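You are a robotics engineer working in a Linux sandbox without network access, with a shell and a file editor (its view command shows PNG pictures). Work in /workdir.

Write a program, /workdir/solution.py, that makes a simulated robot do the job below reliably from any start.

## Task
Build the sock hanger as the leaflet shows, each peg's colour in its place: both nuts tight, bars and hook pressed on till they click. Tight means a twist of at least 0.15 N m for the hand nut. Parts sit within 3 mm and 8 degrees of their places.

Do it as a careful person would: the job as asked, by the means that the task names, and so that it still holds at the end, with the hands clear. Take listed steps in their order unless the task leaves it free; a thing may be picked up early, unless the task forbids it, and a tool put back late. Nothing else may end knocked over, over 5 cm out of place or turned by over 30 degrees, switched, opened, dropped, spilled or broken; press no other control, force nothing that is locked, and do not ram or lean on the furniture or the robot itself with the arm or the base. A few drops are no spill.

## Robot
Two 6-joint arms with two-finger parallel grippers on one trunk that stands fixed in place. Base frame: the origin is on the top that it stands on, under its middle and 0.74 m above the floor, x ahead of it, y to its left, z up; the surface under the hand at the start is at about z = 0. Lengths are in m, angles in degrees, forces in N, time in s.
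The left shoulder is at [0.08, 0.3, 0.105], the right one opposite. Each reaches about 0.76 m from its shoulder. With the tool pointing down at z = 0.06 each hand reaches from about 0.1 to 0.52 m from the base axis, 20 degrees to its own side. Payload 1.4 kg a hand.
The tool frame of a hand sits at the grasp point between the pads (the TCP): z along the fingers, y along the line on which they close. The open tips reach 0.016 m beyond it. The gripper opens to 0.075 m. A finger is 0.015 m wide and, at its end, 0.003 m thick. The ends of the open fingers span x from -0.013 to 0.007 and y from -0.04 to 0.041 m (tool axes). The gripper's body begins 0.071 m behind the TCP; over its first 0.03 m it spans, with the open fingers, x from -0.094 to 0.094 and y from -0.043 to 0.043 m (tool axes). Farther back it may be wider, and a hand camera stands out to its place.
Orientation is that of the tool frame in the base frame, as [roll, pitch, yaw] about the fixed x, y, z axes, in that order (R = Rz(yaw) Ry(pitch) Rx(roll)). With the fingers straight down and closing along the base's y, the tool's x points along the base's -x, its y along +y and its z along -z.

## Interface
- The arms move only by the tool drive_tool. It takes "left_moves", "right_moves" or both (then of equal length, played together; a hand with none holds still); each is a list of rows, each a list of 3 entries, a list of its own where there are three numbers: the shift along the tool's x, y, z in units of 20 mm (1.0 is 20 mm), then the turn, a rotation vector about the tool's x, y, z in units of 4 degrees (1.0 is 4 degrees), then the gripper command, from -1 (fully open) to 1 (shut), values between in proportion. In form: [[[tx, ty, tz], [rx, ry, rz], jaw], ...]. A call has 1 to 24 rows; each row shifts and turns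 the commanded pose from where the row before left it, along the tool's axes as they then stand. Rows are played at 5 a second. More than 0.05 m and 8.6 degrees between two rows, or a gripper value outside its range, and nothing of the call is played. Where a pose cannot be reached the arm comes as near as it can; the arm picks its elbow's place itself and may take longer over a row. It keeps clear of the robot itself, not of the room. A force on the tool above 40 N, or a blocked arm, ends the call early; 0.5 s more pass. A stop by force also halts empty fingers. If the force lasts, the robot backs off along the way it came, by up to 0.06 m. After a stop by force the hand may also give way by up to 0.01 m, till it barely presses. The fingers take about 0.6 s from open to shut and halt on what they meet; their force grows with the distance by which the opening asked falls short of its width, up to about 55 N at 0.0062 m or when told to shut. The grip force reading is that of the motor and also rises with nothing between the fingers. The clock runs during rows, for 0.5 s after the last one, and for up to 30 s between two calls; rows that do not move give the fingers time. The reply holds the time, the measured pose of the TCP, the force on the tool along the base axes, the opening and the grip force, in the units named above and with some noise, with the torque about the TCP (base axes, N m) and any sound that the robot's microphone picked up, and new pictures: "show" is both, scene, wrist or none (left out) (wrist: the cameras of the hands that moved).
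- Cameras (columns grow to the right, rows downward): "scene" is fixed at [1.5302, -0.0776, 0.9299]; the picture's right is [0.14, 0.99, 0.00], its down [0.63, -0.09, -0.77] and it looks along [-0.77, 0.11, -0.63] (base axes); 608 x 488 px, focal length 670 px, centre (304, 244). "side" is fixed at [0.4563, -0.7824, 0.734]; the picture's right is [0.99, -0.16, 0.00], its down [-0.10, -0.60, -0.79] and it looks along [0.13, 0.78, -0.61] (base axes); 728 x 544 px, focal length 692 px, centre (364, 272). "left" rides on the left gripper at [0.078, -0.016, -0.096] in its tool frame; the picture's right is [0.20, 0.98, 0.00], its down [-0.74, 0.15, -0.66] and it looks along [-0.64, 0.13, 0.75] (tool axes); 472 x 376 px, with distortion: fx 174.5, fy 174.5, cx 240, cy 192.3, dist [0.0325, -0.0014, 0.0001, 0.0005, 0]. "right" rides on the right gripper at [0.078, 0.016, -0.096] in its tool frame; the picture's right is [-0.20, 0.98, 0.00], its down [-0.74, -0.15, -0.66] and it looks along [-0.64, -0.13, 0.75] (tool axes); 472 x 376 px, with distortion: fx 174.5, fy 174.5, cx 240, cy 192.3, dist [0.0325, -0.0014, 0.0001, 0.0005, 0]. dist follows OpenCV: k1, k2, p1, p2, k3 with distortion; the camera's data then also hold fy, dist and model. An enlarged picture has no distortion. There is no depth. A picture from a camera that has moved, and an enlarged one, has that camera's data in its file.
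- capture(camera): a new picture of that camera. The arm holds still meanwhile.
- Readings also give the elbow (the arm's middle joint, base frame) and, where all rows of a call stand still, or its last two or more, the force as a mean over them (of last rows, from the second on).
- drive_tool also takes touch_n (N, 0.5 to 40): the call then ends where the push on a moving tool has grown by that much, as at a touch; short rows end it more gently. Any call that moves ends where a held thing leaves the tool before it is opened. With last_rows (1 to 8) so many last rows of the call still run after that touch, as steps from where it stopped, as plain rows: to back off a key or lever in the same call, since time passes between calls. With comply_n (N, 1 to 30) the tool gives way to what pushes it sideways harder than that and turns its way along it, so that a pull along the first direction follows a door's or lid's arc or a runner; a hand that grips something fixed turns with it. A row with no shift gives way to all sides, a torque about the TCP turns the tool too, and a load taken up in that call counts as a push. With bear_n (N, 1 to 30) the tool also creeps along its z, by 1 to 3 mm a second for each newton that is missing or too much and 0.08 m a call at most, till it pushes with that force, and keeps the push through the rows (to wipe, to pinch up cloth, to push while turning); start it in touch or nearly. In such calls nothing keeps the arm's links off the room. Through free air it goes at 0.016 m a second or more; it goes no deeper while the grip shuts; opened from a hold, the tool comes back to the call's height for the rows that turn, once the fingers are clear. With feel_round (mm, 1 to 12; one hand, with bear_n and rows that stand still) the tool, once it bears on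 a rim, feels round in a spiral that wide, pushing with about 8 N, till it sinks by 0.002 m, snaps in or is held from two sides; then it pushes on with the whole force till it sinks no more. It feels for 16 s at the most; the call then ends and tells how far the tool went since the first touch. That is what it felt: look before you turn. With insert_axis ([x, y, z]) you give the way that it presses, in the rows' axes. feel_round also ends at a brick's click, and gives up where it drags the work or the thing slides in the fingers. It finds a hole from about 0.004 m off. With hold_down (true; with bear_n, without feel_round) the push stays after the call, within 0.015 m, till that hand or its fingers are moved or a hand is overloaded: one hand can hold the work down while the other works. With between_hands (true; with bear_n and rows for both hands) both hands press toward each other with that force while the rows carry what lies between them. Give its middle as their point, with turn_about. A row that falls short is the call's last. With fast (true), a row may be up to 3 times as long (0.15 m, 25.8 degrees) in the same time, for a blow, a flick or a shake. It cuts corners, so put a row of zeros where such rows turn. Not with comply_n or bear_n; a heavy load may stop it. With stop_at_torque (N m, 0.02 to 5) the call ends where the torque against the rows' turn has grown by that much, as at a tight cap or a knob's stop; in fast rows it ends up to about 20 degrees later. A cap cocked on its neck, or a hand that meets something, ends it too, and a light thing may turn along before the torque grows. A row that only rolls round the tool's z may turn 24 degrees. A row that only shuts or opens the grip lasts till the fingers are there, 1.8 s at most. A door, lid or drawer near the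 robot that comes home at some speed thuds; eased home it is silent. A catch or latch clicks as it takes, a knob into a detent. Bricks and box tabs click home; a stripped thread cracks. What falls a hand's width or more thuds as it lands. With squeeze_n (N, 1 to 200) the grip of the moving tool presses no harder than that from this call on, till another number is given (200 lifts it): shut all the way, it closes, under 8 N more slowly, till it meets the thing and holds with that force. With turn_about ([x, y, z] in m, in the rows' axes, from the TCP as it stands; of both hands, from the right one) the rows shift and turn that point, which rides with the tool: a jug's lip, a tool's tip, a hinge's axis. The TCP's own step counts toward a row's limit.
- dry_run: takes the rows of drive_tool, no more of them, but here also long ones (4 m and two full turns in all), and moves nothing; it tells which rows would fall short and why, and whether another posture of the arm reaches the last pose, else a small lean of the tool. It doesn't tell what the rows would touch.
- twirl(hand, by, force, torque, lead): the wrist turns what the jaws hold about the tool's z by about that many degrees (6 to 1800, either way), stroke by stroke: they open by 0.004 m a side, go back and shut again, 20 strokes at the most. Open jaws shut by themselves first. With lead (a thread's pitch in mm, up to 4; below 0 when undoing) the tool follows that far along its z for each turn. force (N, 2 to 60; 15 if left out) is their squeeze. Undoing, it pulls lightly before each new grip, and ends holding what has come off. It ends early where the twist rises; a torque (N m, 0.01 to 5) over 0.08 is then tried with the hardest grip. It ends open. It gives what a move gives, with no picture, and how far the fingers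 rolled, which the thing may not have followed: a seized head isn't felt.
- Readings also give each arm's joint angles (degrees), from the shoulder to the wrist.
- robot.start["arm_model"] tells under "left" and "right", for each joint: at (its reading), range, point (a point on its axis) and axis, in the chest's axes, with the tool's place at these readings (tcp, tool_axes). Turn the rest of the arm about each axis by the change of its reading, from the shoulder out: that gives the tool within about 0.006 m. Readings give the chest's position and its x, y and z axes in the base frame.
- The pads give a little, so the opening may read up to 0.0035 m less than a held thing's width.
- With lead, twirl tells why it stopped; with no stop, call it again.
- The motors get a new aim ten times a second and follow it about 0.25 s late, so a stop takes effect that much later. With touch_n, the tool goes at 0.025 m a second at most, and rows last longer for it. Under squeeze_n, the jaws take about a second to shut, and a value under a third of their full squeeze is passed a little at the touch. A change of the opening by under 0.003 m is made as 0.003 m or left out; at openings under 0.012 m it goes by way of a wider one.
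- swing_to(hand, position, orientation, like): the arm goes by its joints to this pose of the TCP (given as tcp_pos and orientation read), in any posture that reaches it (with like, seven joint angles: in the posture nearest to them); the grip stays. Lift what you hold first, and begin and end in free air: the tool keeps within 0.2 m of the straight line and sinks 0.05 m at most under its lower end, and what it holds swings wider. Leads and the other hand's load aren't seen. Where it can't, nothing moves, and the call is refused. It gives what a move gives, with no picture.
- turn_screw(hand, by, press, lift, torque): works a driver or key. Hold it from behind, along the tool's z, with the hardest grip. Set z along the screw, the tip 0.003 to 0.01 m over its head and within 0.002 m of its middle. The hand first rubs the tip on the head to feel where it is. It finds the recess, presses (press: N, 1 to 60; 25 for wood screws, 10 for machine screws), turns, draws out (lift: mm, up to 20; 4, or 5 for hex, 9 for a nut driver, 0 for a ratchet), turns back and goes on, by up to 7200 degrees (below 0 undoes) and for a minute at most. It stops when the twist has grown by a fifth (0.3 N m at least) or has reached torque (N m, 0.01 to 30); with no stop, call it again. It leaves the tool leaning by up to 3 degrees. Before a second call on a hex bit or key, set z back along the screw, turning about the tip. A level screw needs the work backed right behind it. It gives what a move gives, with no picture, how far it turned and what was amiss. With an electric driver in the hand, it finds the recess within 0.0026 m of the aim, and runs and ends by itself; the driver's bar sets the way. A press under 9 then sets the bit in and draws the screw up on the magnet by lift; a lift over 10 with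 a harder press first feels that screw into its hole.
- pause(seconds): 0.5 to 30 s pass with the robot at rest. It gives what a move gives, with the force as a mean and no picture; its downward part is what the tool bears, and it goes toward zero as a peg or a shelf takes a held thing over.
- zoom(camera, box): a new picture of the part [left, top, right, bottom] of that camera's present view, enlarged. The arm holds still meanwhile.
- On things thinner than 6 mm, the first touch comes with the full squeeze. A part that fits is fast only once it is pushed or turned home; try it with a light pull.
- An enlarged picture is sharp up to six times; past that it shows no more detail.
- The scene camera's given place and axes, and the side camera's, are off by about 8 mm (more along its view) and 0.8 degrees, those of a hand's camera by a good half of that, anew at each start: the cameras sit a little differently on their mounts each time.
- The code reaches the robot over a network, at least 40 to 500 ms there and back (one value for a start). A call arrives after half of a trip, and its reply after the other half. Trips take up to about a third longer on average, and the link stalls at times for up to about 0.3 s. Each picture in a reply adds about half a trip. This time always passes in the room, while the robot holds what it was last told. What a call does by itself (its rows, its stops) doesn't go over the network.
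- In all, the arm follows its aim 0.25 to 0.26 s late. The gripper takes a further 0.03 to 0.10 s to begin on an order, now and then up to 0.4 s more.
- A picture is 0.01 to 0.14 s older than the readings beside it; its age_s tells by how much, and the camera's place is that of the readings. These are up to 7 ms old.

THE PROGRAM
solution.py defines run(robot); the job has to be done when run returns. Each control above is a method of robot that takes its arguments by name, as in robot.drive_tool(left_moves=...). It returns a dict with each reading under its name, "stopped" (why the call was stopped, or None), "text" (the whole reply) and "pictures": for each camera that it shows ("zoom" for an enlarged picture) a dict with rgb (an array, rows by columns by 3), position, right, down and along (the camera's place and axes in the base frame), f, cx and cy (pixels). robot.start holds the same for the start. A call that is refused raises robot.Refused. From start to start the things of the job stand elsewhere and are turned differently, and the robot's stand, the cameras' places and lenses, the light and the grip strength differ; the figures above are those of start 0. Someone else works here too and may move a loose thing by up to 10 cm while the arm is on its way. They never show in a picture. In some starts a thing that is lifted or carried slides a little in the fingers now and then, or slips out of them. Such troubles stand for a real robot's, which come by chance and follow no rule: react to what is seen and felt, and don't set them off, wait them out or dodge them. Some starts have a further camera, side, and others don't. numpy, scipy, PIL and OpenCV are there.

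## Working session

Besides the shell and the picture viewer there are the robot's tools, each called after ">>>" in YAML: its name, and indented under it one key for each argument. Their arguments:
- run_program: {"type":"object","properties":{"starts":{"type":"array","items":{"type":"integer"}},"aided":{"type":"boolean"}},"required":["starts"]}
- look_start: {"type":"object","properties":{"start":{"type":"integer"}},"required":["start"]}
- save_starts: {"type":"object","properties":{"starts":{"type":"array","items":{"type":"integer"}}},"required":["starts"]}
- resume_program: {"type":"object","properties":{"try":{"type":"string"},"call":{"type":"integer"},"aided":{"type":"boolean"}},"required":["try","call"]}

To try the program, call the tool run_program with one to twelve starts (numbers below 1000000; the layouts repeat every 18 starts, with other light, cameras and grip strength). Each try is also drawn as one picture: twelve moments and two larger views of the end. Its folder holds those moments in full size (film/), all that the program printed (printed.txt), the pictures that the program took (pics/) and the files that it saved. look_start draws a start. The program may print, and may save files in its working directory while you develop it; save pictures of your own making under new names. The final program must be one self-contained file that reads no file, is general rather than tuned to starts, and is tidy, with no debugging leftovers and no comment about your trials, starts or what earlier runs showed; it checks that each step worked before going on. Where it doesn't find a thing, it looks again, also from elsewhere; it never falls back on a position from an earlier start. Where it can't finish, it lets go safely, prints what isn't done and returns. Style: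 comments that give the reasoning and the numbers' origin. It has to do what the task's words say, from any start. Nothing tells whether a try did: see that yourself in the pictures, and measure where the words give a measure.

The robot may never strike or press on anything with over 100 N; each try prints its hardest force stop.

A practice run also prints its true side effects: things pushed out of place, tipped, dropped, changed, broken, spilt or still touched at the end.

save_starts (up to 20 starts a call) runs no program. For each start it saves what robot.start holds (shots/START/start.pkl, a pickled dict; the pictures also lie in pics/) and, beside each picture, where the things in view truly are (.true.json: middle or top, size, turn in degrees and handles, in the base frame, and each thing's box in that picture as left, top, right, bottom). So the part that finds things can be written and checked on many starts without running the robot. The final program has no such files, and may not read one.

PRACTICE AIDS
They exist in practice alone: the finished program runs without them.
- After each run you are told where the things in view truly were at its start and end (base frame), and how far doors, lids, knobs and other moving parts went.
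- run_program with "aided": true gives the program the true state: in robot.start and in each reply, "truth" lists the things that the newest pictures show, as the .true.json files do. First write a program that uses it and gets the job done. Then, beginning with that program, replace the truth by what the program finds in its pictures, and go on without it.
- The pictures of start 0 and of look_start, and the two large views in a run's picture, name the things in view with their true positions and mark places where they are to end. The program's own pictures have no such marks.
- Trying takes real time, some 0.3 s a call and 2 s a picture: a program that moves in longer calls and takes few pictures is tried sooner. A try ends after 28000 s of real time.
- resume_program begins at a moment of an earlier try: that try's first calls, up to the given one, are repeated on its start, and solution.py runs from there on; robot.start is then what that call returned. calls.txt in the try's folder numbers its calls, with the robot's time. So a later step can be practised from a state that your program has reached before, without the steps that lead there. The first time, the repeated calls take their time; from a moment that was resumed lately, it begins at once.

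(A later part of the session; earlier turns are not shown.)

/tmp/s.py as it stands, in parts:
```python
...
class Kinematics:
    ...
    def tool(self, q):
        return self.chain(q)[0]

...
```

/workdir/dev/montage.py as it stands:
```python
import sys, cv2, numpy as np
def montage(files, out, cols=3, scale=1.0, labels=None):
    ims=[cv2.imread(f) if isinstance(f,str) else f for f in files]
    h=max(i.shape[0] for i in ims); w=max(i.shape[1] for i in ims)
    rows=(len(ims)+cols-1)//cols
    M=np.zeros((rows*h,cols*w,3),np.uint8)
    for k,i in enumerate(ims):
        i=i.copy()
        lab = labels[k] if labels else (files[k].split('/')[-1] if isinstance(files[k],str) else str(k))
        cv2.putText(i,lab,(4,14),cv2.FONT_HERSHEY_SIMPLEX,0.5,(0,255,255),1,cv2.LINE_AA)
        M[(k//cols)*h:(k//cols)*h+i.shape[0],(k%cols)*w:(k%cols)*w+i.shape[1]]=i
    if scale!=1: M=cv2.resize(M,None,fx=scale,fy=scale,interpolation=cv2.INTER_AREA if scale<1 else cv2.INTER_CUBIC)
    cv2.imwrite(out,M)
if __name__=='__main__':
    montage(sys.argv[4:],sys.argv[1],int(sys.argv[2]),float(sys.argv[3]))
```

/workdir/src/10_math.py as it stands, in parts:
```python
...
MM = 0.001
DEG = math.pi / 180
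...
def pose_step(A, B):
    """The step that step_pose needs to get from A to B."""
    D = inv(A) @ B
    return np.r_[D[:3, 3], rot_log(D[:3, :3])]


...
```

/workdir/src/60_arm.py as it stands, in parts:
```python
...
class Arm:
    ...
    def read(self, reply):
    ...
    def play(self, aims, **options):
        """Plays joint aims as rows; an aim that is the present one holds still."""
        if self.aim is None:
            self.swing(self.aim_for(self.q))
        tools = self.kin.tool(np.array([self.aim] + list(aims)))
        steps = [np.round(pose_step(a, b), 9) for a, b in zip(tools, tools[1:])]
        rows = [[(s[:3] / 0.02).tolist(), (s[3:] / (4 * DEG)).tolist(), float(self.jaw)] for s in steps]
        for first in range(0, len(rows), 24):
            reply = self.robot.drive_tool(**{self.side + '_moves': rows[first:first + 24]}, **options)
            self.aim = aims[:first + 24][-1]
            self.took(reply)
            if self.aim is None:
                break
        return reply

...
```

```bash
cd /workdir && cat src/80_handling.py dev/hooks.py
```

```text
# ---------------------------------------------------------------- taking and placing

class Hold:
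    """A way to hold a part, in the part's frame: the tool's pose once the jaws are shut (T), while
    they are open (reach) and before it goes in (hover), and the part's width there."""

    def __init__(self, T, width, cost=0.0, reach=None, hover=None):
        self.T, self.width, self.cost = T, width, cost
        self.reach = T if reach is None else reach
        self.hover = shift(z=0.022) @ self.reach @ shift(z=-0.008) if hover is None else hover
        self.opening = max(width + 14 * MM, 0.02)


def fingertip(point, heading, tilt):
    """The tool's pose that has the fingers' lowest corner at this point (mm)."""
    return pose(pointing(heading * DEG, tilt * DEG), point * MM) @ shift(-6 * MM, 0, -TIP * MM)


def grasp(point, heading, tilt):
    """Steep fingers cover more of a part when their corner lies back a little, flat ones when it lies ahead."""
    return fingertip(point + rot_z(heading * DEG)[:, 0] * 0.2 * (tilt - 45), heading, tilt)


def holds(point, width, headings, cost=0.0, askew=(0,)):
    """Holds at a point of a part. Coming a little askew adds to the reach; the jaws then turn the part."""
    return [Hold(grasp(point, h, t), width * MM, cost + 0.03 * abs(t - 35) + 0.15 * abs(a), grasp(point, h + a, t))
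            for h in headings for a in askew for t in range(11, 72, 3)]


def leaflet_holds():
    """Holds on the board's top edge, with the fingers slanting along it."""
    out = []
    for tilt in range(56, 76, 3):
        for x in range(-40, 41, 10):
            T = pose(pointing(0, tilt * DEG), np.array([x, -BOARD / 2, LEAFLET_SLOPE - 12]) * MM)
            hover = shift(0, -0.003, 0.03) @ T @ pose(rot_y(-5 * DEG) @ rot_z(-12 * DEG))
            out.append(Hold(LEAFLET_BOARD @ T, BOARD * MM, 0.02 * abs(x) + 0.02 * tilt, hover=LEAFLET_BOARD @ hover))
            out[-1].opening = 0.045
    return out


def bar_holds():
    """Beside the hub, so that the fingers stay clear of the spine, or by an eye where the arm is too short for that."""
    return [hold for side in (-1, 1) for y, width in ((26, 12.9), (37, 12.9), (48, 12.9), (85, 19.7))
            for hold in holds(np.array([0, side * y, 2]), width, [-side * 90], y / 60, (0, -3, 3, -6, 6))]


def peg_holds():
    point = np.array([0, 0, 2])
    return holds(point, 13.7, (-90, 90), askew=(0, -5, 5)) + holds(point, 23.6, (0, 180), askew=(0, -5, 5))


def round_holds(floor, width, headings=range(0, 360, 10)):
    return holds(np.array([0, 0, floor]), width, headings)


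HOLDS = {'bar': bar_holds(), 'post': round_holds(22, 15), 'nut': round_holds(8, 22), 'leaflet': leaflet_holds(),
         'hook': round_holds(4, 22, [h + turn for h in (0, 180) for turn in range(-30, 31, 10)]),
         **dict.fromkeys(('blue', 'yellow', 'red'), peg_holds())}


HUB_HOLDS = [Hold(grasp(np.array([0, 0, 5]), heading, tilt), 17 * MM, 0.12 * abs(tilt))
             for heading in (-90, 90) for tilt in range(-12, 66, 3)]
SPINE_DOUBT = spread((0.5, 0.3, 0.4), (0.4, 0.15, 0.1))


class Push:
    """An arm that pushes what it grips straight down, at a point."""

    SINKING = 8 * MM  # the foam tray mostly gives way by this much at about 3 N, and then is firm
    WIND = 20 * DEG  # a joint that is aimed 23 degrees past its place counts as blocked

    def __init__(self, arm, point):
        self.arm, self.start, self.point = arm, shift(*point), apply(inv(arm.hand.T), point)
        self.tool, self.force, self.snapped = inv(self.start) @ arm.hand.T, 0.0, False
        arm.bear(UP, self.point)
        self.most = min(28, self.WIND / np.abs(arm.outer_torques(arm.q) / arm.STIFFNESS).max())
        arm.bear()

    def sunk(self):
        return self.start[2, 3] - apply(self.arm.hand.T, self.point)[2]

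    def to(self, force, rock=(0, 0, 0)):
        arm = self.arm
        sinking = np.clip(self.sunk(), 0, 2 * self.SINKING) if self.force > 3 < force else min(force / 4, 1) * self.SINKING
        self.force = min(force, self.most)
        arm.bear(self.force * UP, self.point)
        reply = arm.nudge(shift(z=-sinking) @ self.start @ pose(rot_exp(rock)) @ self.tool, free=False)
        self.snapped |= 'snap' in reply.get('heard', '')
        say('  push', arm.side, round(self.force, 1), (apply(arm.hand.T, self.point) - self.start[:3, 3]) @ KIT[:3, :3] * 1e3, rot_log((arm.hand.T @ inv(self.tool))[:3, :3]) @ KIT[:3, :3] / DEG, arm.force, (arm.aim - arm.q) / DEG if arm.aim is not None else None)
        if reply['stopped']:
            raise Trouble(f'the {arm.side} arm was stopped while pressing')

    def home(self):
        """The least twist on a push fit makes it bind, so the hand rocks round as the force grows."""
        for step in range(24):
            if not self.snapped:
                self.to(min(7 + 3 * step, 11 + step), rot_z(2.4 * step)[:, 0] * 2 * DEG)
        while self.force > 4:
            self.to(max(4, self.force - 8))


class Handling(Cell):
    # --- looking

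    def sight(self, camera, part):
        """How many points of a part's outline a fixed camera would show, enlarged."""
        width, height = 6 * camera.size
        picture = {'rgb': np.broadcast_to(0, (height, width, 3)), 'f': 6 * camera.f, 'cx': width / 2, 'cy': height / 2}
        return Outline(View(picture, camera.frame), part, self.scene(), 6).plain.sum()

    def look(self, arm, region, free=(), witness=None, pressed=False):
        """Fits the hand and the free things to its camera's view of a region, and to the view of
        the fixed camera that shows most of the `witness`: the one lacks depth, the other detail."""
        views = [self.snap(arm.camera, region)]
        if witness is not None:
            views.append(self.snap(max(self.fixed, key=lambda camera: self.sight(camera, witness)), region))
        steady = [] if pressed else [thing for thing in self.things if thing is not self.leaflet]
        return self.fit(views, list(free), [thing for thing in self.things if thing in steady or set(thing.chain()) & set(free)])

    # --- planning

    def strain(self, arm, tools, opening, ignore=()):
        """A cost for working at the first of these poses and passing the others: it grows near a
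        joint's stop, near things, and as the elbow straightens, where the hand's height scatters most."""
        joints = arm.joints(np.array(tools))
        margins = arm.kin.margin(joints)
        gap = self.gaps(arm, joints, opening, ignore, reach=0.012).min() if margins.min() > 0 else 0
        if gap <= 0:
            return math.inf
        margin = min(margins[0], margins.min() + 4 * DEG)
        return (6 * DEG / margin) ** 2 + (4 * MM / gap) ** 2 + (40 * DEG / (joints[0, 2] - FOREARM_BEND)) ** 2

    def choose(self, arm, part, goals, rise, entry, choices=None):
        """The least cost, with its hold and goal, of taking a part and putting it at one of the goals.
        It has to go straight up by `rise` at the start, and straight down by `entry` at the end."""
        best, T = (math.inf, None, None), part.world()
        choices = sorted(HOLDS[part.name] if choices is None else choices, key=lambda hold: hold.cost)
        reached = arm.kin.margin(arm.joints(shift(z=rise) @ T @ np.array([hold.reach for hold in choices]))) > 0
        for hold in np.array(choices)[reached]:
            if hold.cost + 1 > best[0]:
                break
            if part.shape.gap(apply(hold.T, arm.palm_skin)).min() < 2 * MM:
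                continue
            here = hold.cost + self.strain(arm, [T @ hold.reach, T @ hold.hover], hold.opening, [part])
            for rank, goal in enumerate(goals if here < best[0] else ()):
                tools = [goal @ hold.T, goal @ hold.hover, shift(z=entry) @ goal @ hold.T]
                cost = here + self.strain(arm, tools, hold.opening, [part]) + 0.05 * rank
                if cost < best[0]:
                    best = (cost, hold, goal)
        return best

    # --- taking

    def attach(self, arm, part, hold):
        """The pads centre the part and square it up; along their faces it stays as it lay."""
        miss = pose_step(part.world() @ hold.reach, arm.hand.T) * (1, 0, 1, 0, 1, 0)
        part.T, part.parent, arm.load = inv(step_pose(hold.T, miss)), arm.hand, part

    def detach(self, arm, parent=None):
        part, arm.load = arm.load, None
        part.T, part.parent = part.world() if parent is None else inv(parent.world()) @ part.world(), parent
        arm.bear()

    def carrying(self, arm, T):
        """The tool's pose that has the load at T."""
        return T @ inv(arm.load.T)

    def grip(self, arm, part, hold):
        self.travel(arm, part.world() @ hold.hover, hold.opening)
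        region = cube((part.world() @ hold.T)[:3, 3], 0.06)
        loose = part if part.parent is None else self.spine
        loose.cov = spread((2, 2, 0.5), (0.3, 0.3, 1.5)) if loose is part else SPINE_DOUBT
        self.look(arm, region, [loose]).keep()
        T = part.world() @ hold.reach
        arm.slide(shift(z=5 * MM) @ T)
        self.look(arm, region).keep()
        arm.settle(T)
        say('  grip', (arm.hand.T - T)[:3, 3] @ KIT[:3, :3] * 1e3)
        arm.set_jaws(0)
        if abs(arm.width + 1.7 * MM - hold.width) > 2.5 * MM:
            raise Trouble(f'the jaws did not close on the {part.name}')

    def take(self, arm, part, hold, rise):
        self.grip(arm, part, hold)
        self.attach(arm, part, hold)
        arm.slide(shift(z=rise) @ arm.hand.T)

    # --- placing

    def watch(self, arm, base, point, doubt=1.0, pressed=False):
        """Finds the load in the hand, and the hand against the thing that it is to go on."""
        part = arm.load
        part.cov, base.cov = spread(doubt, doubt), spread((0.2, 0.2, 1.5), (1, 0.3, 0.1)) if pressed else SPINE_DOUBT
        return self.look(arm, cube(point, 0.045), [part, base], part, pressed)

    def enter(self, arm, base, goal, entry, depth):
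        """Lowers the load till it is `depth` into its place; it first meets the base `entry` above
        the goal. Each move scatters by about as much as the parts have play, so it may take some
        tries. The arm is so soft that a miss does no harm, and a look shows by how much it missed."""
        def over(height):
            return self.carrying(arm, base.world() @ shift(*aside, entry + height) @ goal)

        def stands():
            return (inv(base.world()) @ arm.load.world())[:3, 3] - goal[:3, 3] - entry * UP

        mouth, aside = apply(base.world() @ goal, 0.5 * entry * UP), np.zeros(2)
        self.travel(arm, over(0.02))
        self.watch(arm, base, mouth, 2.5).keep()
        for attempt in range(20):
            arm.nudge(over(8 * MM))
            if attempt % 4 == 0:
                self.watch(arm, base, mouth).keep()
            say('  over', stands() * 1e3, 'aside', aside * 1e3)
            arm.nudge(over(-depth), free=False)
            read = stands()
            fit = self.watch(arm, base, mouth, pressed=True)
            seen, rot = stands(), pose_step(base.world() @ goal, arm.load.world())[3:]
            say('  peck', read * 1e3, 'seen', seen * 1e3, rot / DEG, 'base', pose_step(fit.priors[-1], base.T) * MMD, arm.force)
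            fit.undo()
            if seen[2] < -1.8 * MM:
                return
            aside -= np.clip(seen[:2], -3 * MM, 3 * MM) * max(0.6 - 0.1 * attempt, 0.3)
        raise Trouble(f'the {arm.load.name} did not go in')

    def let_go(self, arm, hold, parent=None):
        back = arm.hand.T @ inv(hold.T) @ hold.hover
        arm.set_jaws(hold.opening)
        self.detach(arm, parent)
        arm.slide(back)

    # --- pressing

    def press(self, pushes):
        """Pushes each part home till it snaps. Meanwhile the others bear down a little as counterweights."""
        for force in (1.5, 4):
            for push in pushes:
                push.to(force)
        for push in pushes:
            push.home()
        for force in (1.5, 0):
            for push in pushes:
                push.to(force)
        return all(push.snapped for push in pushes)


# ================= DEV HOOKS =================
import pickle,time,traceback
np.set_printoptions(precision=2,suppress=True,linewidth=190)
LOG=[]; FITS=[]; MMD=np.array([1e3]*3+[1/DEG]*3)
KIT=pose(rot_z(-45*DEG),(0.5165,-0.0075,0))
def at(u,v,z,a=0): return KIT@pose(rot_z(a*DEG),np.array([u,v,z])*MM)
def kp(u,v,z,heading,tilt,roll=0): return KIT@pose(pointing(heading*DEG,tilt*DEG,roll*DEG),np.array([u,v,z])*MM)
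class Spy:
    me=None
    def __init__(s,robot): s.r=robot; s.start=robot.start; s.Refused=robot.Refused; s.n=0; s.t=robot.start.get('time',0); s.note={}; Spy.me=s; s.cell=None
    def __getattr__(s,name):
        if name.startswith('__'): raise AttributeError(name)
        f=getattr(s.r,name)
        def g(**kw):
            r=f(**kw); s.n+=1; s.t=r.get('time',s.t)
            rec={k:v for k,v in r.items() if k!='pictures'}
            rec['pictures']={c:{k:v for k,v in p.items() if k!='rgb'} for c,p in (r.get('pictures') or {}).items()}
            for p in (r.get('pictures') or {}).values(): p['call']=s.n
            LOG.append((s.n,name,kw,rec,dict(s.note,wall=time.time())))
            if r.get('stopped'): say('STOPPED',name,r['stopped'])
            extra=[k for k in r if k not in KNOWN and name!='zoom']
            extra=[k for k in extra if not k.startswith('stop')]
            if extra: say('EXTRA',{k:r[k] for k in extra})
            return r
        return g
    def save(s):
        pickle.dump(({k:v for k,v in s.start.items() if k!='pictures'},LOG,FITS),open('log.pkl','wb'))
KNOWN={'stopped','text','time','pictures','chest position','chest axes','truth'}|{h+'_'+k for h in('left','right') for k in('tcp_pos','orientation','wrist_force','wrist_torque','grip_width','grasp_force','joint angles','elbow','mean force')}|{h+" joints allow a turn about the tool's z of" for h in('left','right')}
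LINES=[]
def say(*a):
    LINES.append(f'[{Spy.me.n} {Spy.me.t:.0f}s] '+' '.join(str(x) for x in a))
_vinit=View.__init__
def _vi(self,picture,eye):
    _vinit(self,picture,eye); self.call=picture.get('call',0); self.pic={k:v for k,v in picture.items() if k!='rgb'}
View.__init__=_vi
_solve=Fit.solve
def _fs(self,search=True):
    t=time.process_time(); _solve(self,search)
    FITS.append(dict(n=Spy.me.n,views=[(v.call,v.pic,v.eye.world()) for v in self.views],bodies=[(b.name,b.world(),b in self.bodies,b in self.free) for b in self.scene],
        sup={(v.call,self.scene.index(b)):(float(h.mean()) if len(h) else 0,len(h)) for (v,b),h in self.matched.items()},free=[(f.name,f.world(),np.sqrt(np.diag(self.cov_of(f)))) for f in self.free],strayed=self.strayed(),
        arms={a.side:(a.q.copy(),a.hand.T.copy(),a.camera.frame.T.copy(),a.width) for a in Spy.me.cell.arms} if Spy.me.cell else {},cpu=time.process_time()-t,note=dict(Spy.me.note)))
    st=self.strayed().reshape(-1,6)*MMD
    say('fit',len(FITS)-1,'%.2f/%d'%self.support(),' '.join(f'{f.name or "cam"}:{np.linalg.norm(x[:3]):.1f},{np.linalg.norm(x[3:]):.1f}'+('(%.2f/%d)'%self.support(f) if f.shape is not None else '') for f,x in zip(self.free,st)),'cpu%.1f'%FITS[-1]['cpu'])
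    return self
Fit.solve=_fs
def guarded(fn,tail=25):
    def run(robot):
        rb=Spy(robot)
        try: fn(rb)
        except Exception: say(traceback.format_exc()[-900:])
        finally:
            rb.save(); open('trace.txt','w').write('\n'.join(LINES)+'\n'); print('\n'.join(LINES[-tail:] if tail else [l for l in LINES if '] fit ' not in l][-12:]))
    return run
ROW=[['blue','yellow','yellow','blue','blue'],['yellow','red','blue','yellow','red']]
def known_survey(rb):
    c=TOP()(rb); rb.cell=c
    c.tray=c.add('tray',KIT.copy()); c.spine=c.add('spine',at(0,0,88))
    for i in range(4): c.add('bar',at(222.7+41*i,0,20))
    for r in (0,1):
        for i in range(5): c.add(ROW[r][i],at(RACK_ROWS[r],46*(i-2),76))
    c.add('nut',at(30,100,8)); c.add('nut',at(-30,100,8)); c.add('post',at(-335.3,55,8,90)); c.add('hook',at(-335.2,-85,8))
    V=[View(rb.start['pictures'][k.name],k.frame) for k in c.fixed]; refs=list(c.things)
    c.leaflet=L=c.add('leaflet',at(-74,-173,0)); L.cov=spread((12,8,.01),(.01,.01,5))
    for v in V: c.fit([v],[],refs).keep()
    best=None
    for a in (-8,-4,0,4,8):
        for u in (-60,-75,-90):
            L.T=at(u,-175,0,a); L.cov=spread((6,6,.01),(.01,.01,2)); f=Fit(V,[L],c.scene(),[L]); _solve(f); s=f.support()[0]
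            if best is None or s>best[0]: best=(s,L.T)
    L.T=best[1]; say('leaflet',round(best[0],2),pose_step(KIT,L.T)*MMD)
    return c
def who(c,a,q,w,load=None):
    S=c.scene(); g0=c.gaps(a,q[None],w,ignore=S,load=load,reach=.03).min(); out={'own':round(g0*1e3,1)} if g0<.0299 else {}
    for b in S:
        g=c.gaps(a,q[None],w,ignore=[x for x in S if x is not b],load=load,reach=.03).min()
        if g<g0-1e-6: out[b.name+str(S.index(b))]=round(g*1e3,1)
    return {k:float(v) for k,v in out.items()}
_route=Cell.route
def _rt(self,arm,goal,opening,*a):
    t=time.process_time()
    try: return _route(self,arm,goal,opening,*a)
    except Trouble:
        for q in (arm.joints(),goal): say('noroute',q/DEG,who(self,arm,q,opening,arm.load))
        raise
    finally:
        if time.process_time()-t>2: say('route cpu %.1f'%(time.process_time()-t))
Cell.route=_rt
import io,base64,zlib
def _shared():
    d={'shape:'+k:v for k,v in SHAPES.items()}; d.update({'fs%d'%k:v for k,v in FINGER_SHAPES.items()}); d.update({'ls%d'%k:v for k,v in enumerate(LINK_SHAPES)})
    d.update(foot=FOOT_SHAPE,trunk=TRUNK_SHAPE,robot=Spy.me); d.update({'cls:'+k:v for k,v in globals().items() if isinstance(v,type) and v.__module__==Cell.__module__}); return d
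def checkpoint(c,name):
    ids={id(v):k for k,v in _shared().items()}
    class P(pickle.Pickler):
        def persistent_id(s,o): return ids.get(id(o))
    f=io.BytesIO(); P(f,4).dump((Spy.me.n,c)); open(f'cp_{name}.pkl','wb').write(zlib.compress(f.getvalue())); say('checkpoint',name)
def restore(rb):
    sh=_shared()
    class U(pickle.Unpickler):
        def persistent_load(s,k): return sh[k]
    rb.n,c=U(io.BytesIO(zlib.decompress(base64.b64decode(CHECKPOINT)))).load(); rb.cell=c
    for a in c.arms:
        if len(a.errors)==24:
            C=np.diag(np.r_[np.zeros(18),(.5*a.SLACK_SIZE)**2,np.zeros(6)]); ix=np.r_[0:18,24:30]; C[np.ix_(ix,ix)]=a.cov; a.cov=C; a.errors=np.r_[a.errors[:18],a.SLACK_SIZE,a.errors[18:]]; a.slack=np.zeros(6)
    c.__class__=TOP()
    if type(rb.r).__name__=='Mock': rb.r.adopt(c)
    return c
def TOP(): return globals().get('Job') or Handling
def names(c,n): return [t for t in c.things if t.name==n]
def truth(rb,name):
    for e in LOG[::-1]:
        if 'truth' in e[3]: return [t for t in e[3]['truth'] if name in str(t.get('name'))]

def tilt(T): return round(math.degrees(math.acos(-T[2,2]))),round(math.degrees(math.atan2(T[1,2],T[0,2]))),(apply(T,(.006,0,.016))*1e3).round()
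```

```bash
cd /workdir && for f in e10 e16 e17 e18 e19 sim lg mock; do echo "#### $f"; cat dev/$f.py; done; cat dev/build.sh dev/tr.sh
```

```text
#### e10
def leaflet_over(c,arm,places):
    lf=c.leaflet
    merit,hold,goal=c.choose(arm,lf,leaflet_holds(),places,.035,.06); say('leaf hold',round(merit,1),round(hold.cost,2),[k for k,p in enumerate(places) if p is goal])
    c.travel(arm,lf.T@hold.hover,hold.opening)
    lf.cov=spread((4,4,.01),(.01,.01,1))
    c.look(arm,cube(apply(lf.T,lf.shape.middle),.25),[lf],c.fixed).keep()
    T0=lf.T.copy()
    arm.slide(T0@hold.reach@shift(y=0)); arm.settle(T0@hold.reach,1.5*MM,2)
    arm.set_jaws(0); say('width',arm.width,arm.force)
    c.attach(arm,lf,hold); arm.bear(-2.75*UP,apply(lf.T,(0,-.085,.08)))
    arm.slide(c.carrying(arm,shift(z=.03)@T0),.3,free=False); say('lifted',arm.force,pose_step(T0,lf.world())*MMD,(arm.aim-arm.aim_for(arm.q))/DEG)
    def see(ref):
        lf.cov=spread(8,3); P=cube(apply(lf.world(),lf.shape.middle),(.23,.23,.16))
        f=Fit([c.snap(k,P) for k in c.fixed],[lf],c.scene(),[lf]).solve(); say('seen',pose_step(ref,lf.world())*MMD,'in hand',pose_step(inv(hold.T),lf.T)*MMD)
    see(T0)
    c.travel(arm,shift(z=.06)@goal@hold.T,pace=.6,room=.025,lean=18*DEG); say('carried',arm.force,pose_step(goal,lf.world())*MMD,(arm.aim-arm.aim_for(arm.q))/DEG)
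    see(goal); c.snap(arm.camera)
    arm.slide(c.carrying(arm,shift(z=.02)@goal),.3); say('low',arm.force,pose_step(goal,lf.world())*MMD)
    see(goal)
    arm.slide(c.carrying(arm,shift(z=-.002)@goal),.2,free=False); say('down',arm.force,pose_step(goal,lf.world())*MMD)
    arm.bear(); arm.nudge(c.carrying(arm,goal),False); say('rest',arm.force,pose_step(goal,lf.world())*MMD)
    arm.set_jaws(hold.opening); c.detach(arm,goal.copy())
    arm.slide(goal@hold.hover)
    lf.cov=spread((6,6,.01),(.01,.01,2)); c.look(arm,cube(apply(lf.T,lf.shape.middle),.25),[lf],c.fixed).keep(); say('parked',pose_step(goal,lf.T)*MMD)
def main(rb):
    c=known_survey(rb); L,R=c.arms; lf=c.leaflet; c.leaflet_home=lf.T.copy()
    L.slide(shift(z=.04)@L.hand.T); R.slide(shift(0,-.01,.03)@R.hand.T); c.rest(R); say('mount R',c.find_mount(R))
    c.travel(L,np.array([60,-20,95,72,0,0])*DEG); say('mount L',c.find_mount(L))
    refs=[b for b in c.things if b is not lf]
    for k,T in enumerate((kp(-300,30,190,30,25),kp(-30,60,150,10,45))):
        c.travel(L,T,.03); c.fit([c.snap(L.camera)],[],refs).keep()
    leaflet_over(c,L,[pose(rot_z(a*DEG),(x,y,0))@shift(y=.085) for a,x,y in ((11,.152,.568),(15,.15,.575))])
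    c.rest(L)
    for k in c.fixed: c.snap(k)
    checkpoint(c,'parked')
run=guarded(main,40)
#### e16
def main(rb):
    c=restore(rb); L,R=c.arms; sp=c.spine
    for bar,u in zip(names(c,'bar'),(-.135,-.08,.08,.135)):
        G=[shift(u)@pose(rot_z(a)) for a in (0,math.pi)]; W=[sp.world()@g for g in G]
        cost,hold,goal=c.choose(R,bar,W,.015,.03); goal=G[[w is goal for w in W].index(True)]; say('hold',round(cost,1),tilt(hold.reach))
        c.take(R,bar,hold,.015)
        c.enter(R,sp,goal,.01,.007)
        c.let_go(R,hold,sp)
        bar.cov=spread((1,1,3),1.5); sp.cov=SPINE_DOUBT; c.look(R,cube(bar.world()[:3,3],.07),[bar,sp],bar).keep(); say('bar',pose_step(goal,bar.T)*MMD,'spine',pose_step(at(0,0,88),sp.T)*MMD)
        if pose_step(goal,bar.T)[2]>.004: return
    checkpoint(c,'loose')
    B=names(c,'bar'); top=np.array([0,0,14.])
    def ramp(p):
        for f in range(6,23,2):
            if p.snapped or not p.to(f): break
        p.ease(4)
    def down(a,b):
        p=c.touch(a,b,top); p.to(1.5); p.to(4); return p
    r=down(R,B[3]); l=down(L,B[0]); ramp(r); ramp(l); r.end(); l.end()
    r=down(R,B[2]); ramp(r); r.end(); c.rest(R)
    l=down(L,B[1]); ramp(l); l.end()
    for k in c.fixed: c.snap(k,cube(KIT[:3,3]+.07*UP,(.13,.13,.03)))
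    checkpoint(c,'bars')
run=guarded(main,0)
#### e17
def main(rb):
    c=restore(rb); L,R=c.arms; sp=c.spine; B=names(c,'bar')
    for team in ([(R,B[3]),(L,B[0])],[(R,B[2])],[(R,B[1])]):
        H=[]
        for a in c.arms:
            if a not in dict(team): c.rest(a)
        for a,bar in team:
            cost,hold,_=c.choose(a,bar,[bar.world()],0,0,HUB_HOLDS); say('hold',round(cost,1),tilt(hold.reach),a.joints(bar.world()@hold.T)/DEG)
            c.grip(a,bar,hold); H.append(hold)
        c.press([Push(a,apply(bar.world(),(0,0,.005))) for a,bar in team])
        for (a,bar),hold in zip(team,H): a.set_jaws(hold.opening)
        for (a,bar),hold in zip(team,H): a.slide(bar.world()@hold.hover)
        for a,bar in team:
            bar.cov=spread((1,1,1.5),1.5); sp.cov=SPINE_DOUBT; c.look(a,cube(bar.world()[:3,3],.07),[bar,sp],bar).keep(); say('bar',pose_step(np.eye(4),bar.T)*MMD,'spine',pose_step(at(0,0,88),sp.T)*MMD)
    checkpoint(c,'bars')
run=guarded(main,0)
#### e18
def place(c,a,part,base,G,rise,entry,depth=.007,drop=0):
    W=[base.world()@g for g in G]
    cost,hold,goal=c.choose(a,part,W,rise,entry+.02); goal=G[[w is goal for w in W].index(True)]; say('hold',round(cost,1),tilt(hold.reach),tilt(inv(KIT)@base.world()@goal@hold.T))
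    c.take(a,part,hold,rise); say('took',a.width)
    c.enter(a,base,goal,entry,depth)
    a.slide(c.carrying(a,base.world()@shift(z=drop)@goal),.3,free=False); say('down',pose_step(base.world()@goal,part.world())*MMD,a.force)
    c.let_go(a,hold,base)
    part.cov=spread((1,1,4),1.5); base.cov=SPINE_DOUBT; c.look(a,cube(part.world()[:3,3],.06),[part,base],part).keep(); say(part.name,pose_step(goal,part.T)*MMD,'spine',pose_step(at(0,0,88),c.spine.T)*MMD)
def main(rb):
    c=restore(rb); L,R=c.arms; sp=c.spine; c.rest(R)
    place(c,L,names(c,'post')[0],sp,[pose(rot_z(a)) for a in (0,math.pi)],.015,.024)
    checkpoint(c,'post')
    place(c,L,names(c,'nut')[0],sp,[shift(-.038,0,.007)@pose(rot_z(a*DEG)) for a in range(0,360,20)],.015,.017,.005,.011)
    checkpoint(c,'nut')
run=guarded(main,0)
#### e19
def main(rb):
    c=restore(rb); P=cube(apply(at(-335,55,40),(0,0,0)),.045)
    r=rb.pause(seconds=1); say(r['left_grip_width'])
    for k in c.fixed: c.snap(k,P)
    rb.zoom(camera='left',box=[160,100,320,227])
    r=rb.drive_tool(left_moves=[[[-.5,0,-.5],[0,0,0],1]]*2); say(r['left_grip_width'])
    for k in c.fixed: c.snap(k,P)
    rb.zoom(camera='left',box=[160,100,320,227])
run=guarded(main,0)
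#### sim
"""Offline cell with the known layout, no robot."""
exec(open('/workdir/dev/env.py').read())
LEAF=pickle.load(open('/workdir/dev/leaflets.pkl','rb'))
ROW=[['blue','yellow','yellow','blue','blue'],['yellow','red','blue','yellow','red']]
def kp(u,v,z,heading,tilt,roll=0): return KIT@pose(pointing(heading*DEG,tilt*DEG,roll*DEG),np.array([u,v,z])*MM)
class R0:
    class Refused(Exception): pass
def cell(n):
    r=R0(); r.start=pickle.load(open(f'/workdir/shots/{n}/start.pkl','rb')); c=(globals().get("Job") or Handling)(r)
    c.tray=c.add('tray',KIT.copy()); c.spine=c.add('spine',at(0,0,88))
    for i in range(4): c.add('bar',at(222.7+41*i,0,20))
    for r in (0,1):
        for i in range(5): c.add(ROW[r][i],at(RACK_ROWS[r],46*(i-2),76))
    c.add('nut',at(30,100,8)); c.add('nut',at(-30,100,8)); c.add('post',at(-335.3,55,8,90)); c.add('hook',at(-335.2,-85,8))
    v=LEAF[n%18]; c.leaflet=c.add('leaflet',(v if isinstance(v,np.ndarray) else v[0]).copy())
    for a in c.arms: put(a,c.HOME[a.side])
    return c
def put(a,q,w=None):
    q=a.joints(q) if np.ndim(q)==2 else q
    a.q=a.reading_for(q); a.q=a.reading_for(q); a.place()
    if w is not None:
        a.width=w
        for f,s in zip(a.fingers,(-1,1)): f.T=shift(y=s*w/2)
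def who(c,a,q,w,load=None):
    S=c.scene(); g0=c.gaps(a,q[None],w,ignore=S,load=load,reach=.03).min(); out={'own':round(g0*1e3,1)} if g0<.0299 else {}
    for b in S:
        g=c.gaps(a,q[None],w,ignore=[x for x in S if x is not b],load=load,reach=.03).min()
        if g<g0-1e-6: out[b.name+str(S.index(b))]=round(g*1e3,1)
    return {k:float(v) for k,v in out.items()}
PARK=pose(rot_z(11*DEG),(0.152,0.568,0))@shift(y=.085)
#### lg
exec(open('/workdir/dev/sim.py').read())
def load(run):
    d=glob.glob(f'/workdir/runs/{run}*')[0] if '/' not in run else run
    S,LOG,FITS=pickle.load(open(d+'/log.pkl','rb'))
    K={h:Kinematics(S['arm_model'][h],S['chest position']) for h in ('left','right')}
    return d,S,LOG,FITS,K
def rd(r,h): return pose(Rotation.from_euler('xyz',r[h+'_orientation'],degrees=True).as_matrix(),r[h+'_tcp_pos'])
def picfiles(d,LOG):
    """call number -> zoom file"""
    fs=sorted(glob.glob(d+'/pics/*_zoom.png'),key=lambda f:int(os.path.basename(f).split('_')[0])); ns=[e[0] for e in LOG if e[1]=='zoom']
    return dict(zip(ns,fs[len(fs)-len(ns):]))
ALL=dict(SHAPES,trunk=TRUNK_SHAPE,foot=FOOT_SHAPE)
def fitscene(F):
    out=[];nf=nl=0
    for name,T,shown,free in F['bodies']:
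        if name=='finger': sh=FINGER_SHAPES[(-1,1)[nf%2]]; nf+=1
        elif name=='link': sh=LINK_SHAPES[nl%3]; nl+=1
        elif name=='palm': sh=palm_shape(pose(pos=(.078,0,-.096)))
        else: sh=ALL[name]
        b=Frame(T,None,None,sh,name); b.shown=shown; out.append(b)
    return out
def fitviews(d,LOG,F):
    pf=picfiles(d,LOG); return [View(loadpic(pf[call]),Frame(E)) for call,pic,E in F['views'] if call in pf]
def showfit(d,LOG,F,scale=1,only=None):
    S=fitscene(F); return [overlay(v,[b for b in S if (b.shown if only is None else b.name in only)],S,scale,5) for v in fitviews(d,LOG,F)]
def moves(LOG,K,h,lo=0,hi=1e9):
    prev=None
    for n,name,kw,r,note in LOG:
        if name=='zoom' or h+'_tcp_pos' not in r: continue
        T=rd(r,h); q=K[h].joints(T)
        if lo<=n<=hi and (kw.get('hand')==h or h+'_moves' in kw):
            s=f"{n} {name[:5]} q{q/DEG} kit{(inv(KIT)@T)[:3,3]*1e3}"
            if name=='swing_to':
                a=K[h].from_reading(kw['like']); s+=f" aim-prev{(a-prev)/DEG if prev is not None else ''} aim-q{(a-q)/DEG}"
            print(s,r[h+'_wrist_force'])
        prev=q
#### mock
"""Kinematic stand-in for the robot: catches Python errors and joint limits before a real run."""
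import pickle,sys,os,numpy as np,time
src=open('solution.py').read(); G={}; exec(compile(src,'solution.py','exec'),G); globals().update({k:v for k,v in G.items() if not k.startswith('__')})
class Mock:
    class Refused(Exception): pass
    def __init__(s,n=1):
        s.start=pickle.load(open(f'shots/{n}/start.pkl','rb')); s.t=0; s.n=0; s.pics=0; s.w={'left':.075,'right':.075}
        s.T={h:pose(Rotation.from_euler('xyz',s.start[h+'_orientation'],degrees=True).as_matrix(),s.start[h+'_tcp_pos']) for h in ('left','right')}
        s.K={h:Kinematics(s.start['arm_model'][h],s.start['chest position']) for h in s.T}
        s.mount={h:inv(s.T[h])@camera_pose(s.start['pictures'][h]) for h in s.T}
        s.q={h:s.K[h].joints(s.T[h]) for h in s.T}
    def adopt(s,c):
        for a in c.arms: s.q[a.side]=a.q.copy(); s.T[a.side]=a.kin.tool(a.q if a.aim is None else a.aim); s.w[a.side]=a.width
    def track(s,h):
        c=s.K[h].joints(s.T[h]); assert np.all(np.isfinite(c)); s.q[h]=np.clip(s.q[h],c-Arm.BAND,c+Arm.BAND)
    def reply(s,show=()):
        r={k:v for k,v in s.start.items() if k not in('pictures','arm_model')}; r['time']=s.t; s.n+=1; r['pictures']={}; R={}; r['text']=''; r.update({'heard':'snap'} if any(a.outer[0][2]>9 for a in getattr(Spy.me.cell,'arms',[])) else {})
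        for h in s.T:
            R[h]=T=s.K[h].tool(s.q[h]); r[h+'_grip_width']=s.w[h]
            r[h+'_tcp_pos']=T[:3,3].tolist(); r[h+'_orientation']=Rotation.from_matrix(T[:3,:3]).as_euler('xyz',degrees=True).tolist(); r[h+'_joint angles']=s.K[h].to_reading(s.q[h])
        for c in show:
            p=dict(s.start['pictures'][c]); s.pics+=1; p['rgb']=p['rgb']*0+100
            if c in s.T:
                E=R[c]@s.mount[c]; p.update(position=E[:3,3],right=E[:3,0],down=E[:3,1],along=E[:3,2])
            r['pictures'][c]=p
        return r
    def drive_tool(s,left_moves=None,right_moves=None,show=None,**kw):
        for h,rows in (('left',left_moves),('right',right_moves)):
            if rows is None: continue
            assert 1<=len(rows)<=24
            k=3 if kw.get('fast') else 1
            for t,w,j in rows:
                assert np.linalg.norm(t)*.02<=.05*k and np.linalg.norm(w)*4<=8.6*k and -1<=j<=1,(t,w,j)
                s.T[h]=step_pose(s.T[h],np.r_[np.array(t)*.02,np.array(w)*4*DEG]); assert s.K[h].margin(s.K[h].joints(s.T[h]))>-.2; s.track(h); s.w[h]=(1-j)/2*.075
            n=len(rows); c=Spy.me.cell
            if c is not None:
                a=c.arms[h=='right']; P=apply(a.hand.T,np.c_[np.full(200,.003),np.linspace(-.02,.02,200),np.full(200,.007)])
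                for t in c.things:
                    if t.name not in('tray','spine'):
                        i=np.nonzero(t.shape.gap(apply(inv(t.world()),P))<.004)[0]
                        if len(i): s.w[h]=max(s.w[h],getattr(c,'expect',0) -(.0017 if t.name!='leaflet' else 0))
        s.t+=.2*n+.7; return s.reply([h for h,m in (('left',left_moves),('right',right_moves)) if m] if show=='wrist' else ())
    def swing_to(s,hand,position,orientation,like=None):
        s.T[hand]=pose(Rotation.from_euler('xyz',orientation,degrees=True).as_matrix(),position); s.t+=1; s.track(hand); return s.reply()
    def pause(s,seconds): s.t+=seconds; return s.reply()
    def capture(s,camera): return s.reply([camera])
    def zoom(s,camera,box):
        r=s.reply([camera]); s.t+=.2; return {'stopped':None,'text':'','pictures':{'zoom':r['pictures'][camera]}}
_g=Handling.grip
def _grip(self,arm,part,hold,*a,**k):
    self.expect=hold.width; return _g(self,arm,part,hold,*a,**k)
Handling.grip=_grip
# blank pictures: fits change nothing and claim success
_real=Fit.search
Fit.search=lambda self,scale:(_real(self,scale) if self.views[0].rgb.std()>1 else 0)
_sup=Fit.support
Fit.support=lambda self,body=None,view=None:(_sup(self,body,view) if self.views[0].rgb.std()>1 else (1.,200))
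m=Mock(int(sys.argv[1]) if len(sys.argv)>1 else 1); os.chdir('/tmp'); t0=time.time(); run(m); print('mock ok: calls',m.n,'pictures',m.pics,'time',round(m.t),'cpu',round(time.time()-t0,1))
#!/bin/bash
# build.sh [experiment.py [checkpoint.pkl]]
cd /workdir
if [ -n "$1" ]; then cat src/*.py dev/hooks.py "$1" > solution.py; else cat src/*.py > solution.py; fi
if [ -n "$2" ]; then echo "CHECKPOINT='$(base64 -w0 $2)'" >> solution.py; fi
#!/bin/bash
# tr.sh RUN [grep -v pattern] : trace without fit lines
grep -v "\] fit " /workdir/runs/$1*/trace.txt | grep -v -E "${2:-zzzz}" | cut -c1-${3:-170}
```

```bash
cd /workdir && python3 - <<'E'
import re
s=open('src/60_arm.py').read()
old=s[s.index("        tools = self.kin.tool(np.array([self.aim] + list(aims)))"):s.index("        rows = [[(s[:3]")]
new='''        aims = list(aims)
        while True:
            tools = self.kin.tool(np.array([self.aim] + aims))
            steps = [np.round(pose_step(a, b), 9) for a, b in zip(tools, tools[1:])]
            long = [np.linalg.norm(s[:3]) > 0.049 or np.linalg.norm(s[3:]) > 8.5 * DEG for s in steps]
            if not any(long):
                break
            i = long.index(True)
            aims.insert(i, (([self.aim] + aims)[i] + aims[i]) / 2)
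'''
s=s.replace(old,new); open('src/60_arm.py','w').write(s)
s=open('src/80_handling.py').read()
s=s.replace("if abs(arm.width + 1.7 * MM - hold.width) > 2.5 * MM:","if not -4.2 * MM < arm.width - hold.width < 3 * MM:")
open('src/80_handling.py','w').write(s)
E
dev/build.sh dev/e18.py runs/026_start2/cp_bars.pkl && python3 dev/mock.py 2 | tail -20; ls runs/026_start2
```

```text
[277 24s]   peck [-0.07  0.65 -7.17] seen [-0.07  0.65 -7.17] [-0.02 -0.    0.07] base [0. 0. 0. 0. 0. 0.] [-0.4  0.9 -0.3]
[278 25s] down [-0.06  0.44 -0.19 -0.03  0.01  0.07] [-0.4  0.9 -0.3]
[282 28s] post [-0.06  0.44 -0.19 -0.03  0.01  0.07] spine [ 0.46 -0.23  0.1   0.75 -0.03 -0.1 ]
[282 28s] checkpoint post
[282 28s] hold 1.7 (50, -10, array([ 1., -0.,  8.])) (50, -9, array([-37.,  -1., 103.]))
[287 34s]   grip [ 0.04 -0.1  -0.05]
[289 36s] took 0.0203
[295 41s]   over [ 0.06 -0.2   7.94] aside [0. 0.]
[298 43s]   peck [-0.07  0.51 -5.07] seen [-0.07  0.51 -5.07] [ 0.04 -0.    0.05] base [0. 0. 0. 0. 0. 0.] [-0.4  0.9 -0.3]
[299 44s] down [-0.07  0.5  11.2   0.05 -0.03  0.05] [-0.4  0.9 -0.3]
[303 47s] nut [-0.07  0.5  11.2   0.05 -0.03  0.05] spine [ 0.46 -0.23  0.1   0.75 -0.03 -0.1 ]
[303 47s] checkpoint nut
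mock ok: calls 45 pictures 20 time 47 cpu 2.7
calls.txt
cp_bars.pkl
film
film.png
log.pkl
pics
printed.txt
solution.py
trace.txt
```

>>> resume_program:
  try: "026_start2"
  call: 258

```text
start 2: the program ran to its end; ended at 311 s after 47 calls; force stops 0; side effects: none; picture: runs/029_start2/film.png
truly, at the start (base frame, m): hanging peg middle [0.387, 0.187, 0.055], turned 135.0 degrees; hanging peg middle [0.29, 0.089, 0.055], turned 135.0 degrees; hanging peg middle [0.324, 0.185, 0.055], turned 135.0 degrees; hanging peg middle [0.42, 0.219, 0.055], turned 135.0 degrees; hanging peg middle [0.322, 0.122, 0.055], turned 135.0 degrees; hanging peg middle [0.356, 0.218, 0.055], turned 135.0 degrees; hanging peg middle [0.259, 0.12, 0.055], turned 135.0 degrees; hanging peg middle [0.355, 0.154, 0.055], turned 135.0 degrees; hanging peg middle [0.389, 0.25, 0.055], turned 135.0 degrees; hanging peg middle [0.291, 0.153, 0.055], turned 135.0 degrees; hanger post middle [0.318, 0.269, 0.038], turned -135.0 degrees; cross bar middle [0.761, -0.252, 0.027], turned 135.0 degrees; cross bar middle [0.732, -0.223, 0.027], turned 135.0 degrees; cross bar middle [0.703, -0.194, 0.027], turned 135.0 degrees; cross bar middle [0.674, -0.165, 0.027], turned 135.0 degrees; hand nut middle [0.608, 0.042, 0.019], turned 135.0 degrees
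truly, at the end (base frame, m): hanging peg middle [0.387, 0.186, 0.055], turned 135.0 degrees; hanging peg middle [0.289, 0.089, 0.055], turned 135.0 degrees; hanging peg middle [0.323, 0.185, 0.055], turned 135.0 degrees; hanging peg middle [0.42, 0.219, 0.055], turned 135.0 degrees; hanging peg middle [0.322, 0.121, 0.055], turned 135.0 degrees; hanging peg middle [0.356, 0.218, 0.055], turned 135.0 degrees; hanging peg middle [0.258, 0.12, 0.055], turned 135.0 degrees; hanging peg middle [0.355, 0.154, 0.055], turned 135.0 degrees; hanging peg middle [0.389, 0.25, 0.055], turned 135.0 degrees; hanging peg middle [0.291, 0.153, 0.055], turned 135.0 degrees; hanger post middle [0.516, -0.01, 0.118], turned 135.0 degrees; cross bar middle [0.611, -0.104, 0.095], turned 135.0 degrees; cross bar middle [0.572, -0.065, 0.095], turned 133.0 degrees; cross bar middle [0.459, 0.048, 0.095], turned 134.0 degrees; cross bar middle [0.421, 0.087, 0.095], turned 135.0 degrees; hand nut middle [0.489, 0.018, 0.112], turned 138.0 degrees
[278 284s]   peck [ -0.5    0.79 -15.75] seen [ -0.9    0.27 -16.48] [-0.79  0.42  0.11] base [-0.13 -0.04 -0.5   0.01  0.01 -0.  ] [ 3.1 -1.   0.9]
[279 286s] down [ 0.89  0.78 -2.06 -0.24  0.08  0.12] [2.8 0.5 4.4]
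[283 289s] post [ 0.78 -0.81 -0.26 -0.82  0.03 -0.3 ] spine [ 1.3   0.    0.3   0.85 -0.07 -0.02]
[283 289s] checkpoint post
[283 289s] hold 1.7 (50, -10, array([ 1., -0.,  8.])) (50, -9, array([-36.,  -0., 103.]))
[289 297s]   grip [ 1.12  0.92 -0.52]
[291 299s] took 0.0204
[297 305s]   over [0.75 0.07 7.38] aside [0. 0.]
[300 306s]   peck [ 0.37  0.31 -3.68] seen [ 0.12  0.31 -2.03] [-0.04  0.43 -0.16] base [-0.33 -0.04 -2.05 -0.02 -0.07  0.02] [-0.1 -0.3  1.5]
[301 308s] down [ 1.23  0.96 12.99 -0.06 -0.39  0.17] [ 1.9  0.6 -0.4]
[305 310s] nut [ 0.61  0.19  6.17 -0.87 -1.67  0.19] spine [ 1.27 -0.02  0.38  0.7   0.02 -0.03]
[305 310s] checkpoint nut
```

```bash
cd /workdir && dev/tr.sh 029 | head -30; ls runs/029_start2/pics | tail -5; python3 dev/montage.py view/m29.png 2 0.8 $(ls runs/029_start2/pics/*zoom.png | sort -V | tail -4)
```

```text
[260 266s] hold 1.4 (47, -30, array([ 0., -0., 22.])) (47, -29, array([  1.,  -1., 110.]))
[266 272s]   grip [ 0.05 -0.21 -0.31]
[268 275s] took 0.0162
[275 283s]   over [-0.68 -0.22 11.17] aside [0. 0.]
[278 284s]   peck [ -0.5    0.79 -15.75] seen [ -0.9    0.27 -16.48] [-0.79  0.42  0.11] base [-0.13 -0.04 -0.5   0.01  0.01 -0.  ] [ 3.1 -1.   0.9]
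[279 286s] down [ 0.89  0.78 -2.06 -0.24  0.08  0.12] [2.8 0.5 4.4]
[283 289s] post [ 0.78 -0.81 -0.26 -0.82  0.03 -0.3 ] spine [ 1.3   0.    0.3   0.85 -0.07 -0.02]
[283 289s] checkpoint post
[283 289s] hold 1.7 (50, -10, array([ 1., -0.,  8.])) (50, -9, array([-36.,  -0., 103.]))
[289 297s]   grip [ 1.12  0.92 -0.52]
[291 299s] took 0.0204
[297 305s]   over [0.75 0.07 7.38] aside [0. 0.]
[300 306s]   peck [ 0.37  0.31 -3.68] seen [ 0.12  0.31 -2.03] [-0.04  0.43 -0.16] base [-0.33 -0.04 -2.05 -0.02 -0.07  0.02] [-0.1 -0.3  1.5]
[301 308s] down [ 1.23  0.96 12.99 -0.06 -0.39  0.17] [ 1.9  0.6 -0.4]
[305 310s] nut [ 0.61  0.19  6.17 -0.87 -1.67  0.19] spine [ 1.27 -0.02  0.38  0.7   0.02 -0.03]
[305 310s] checkpoint nut
340_zoom.png
344_zoom.json
344_zoom.png
345_zoom.json
345_zoom.png
```

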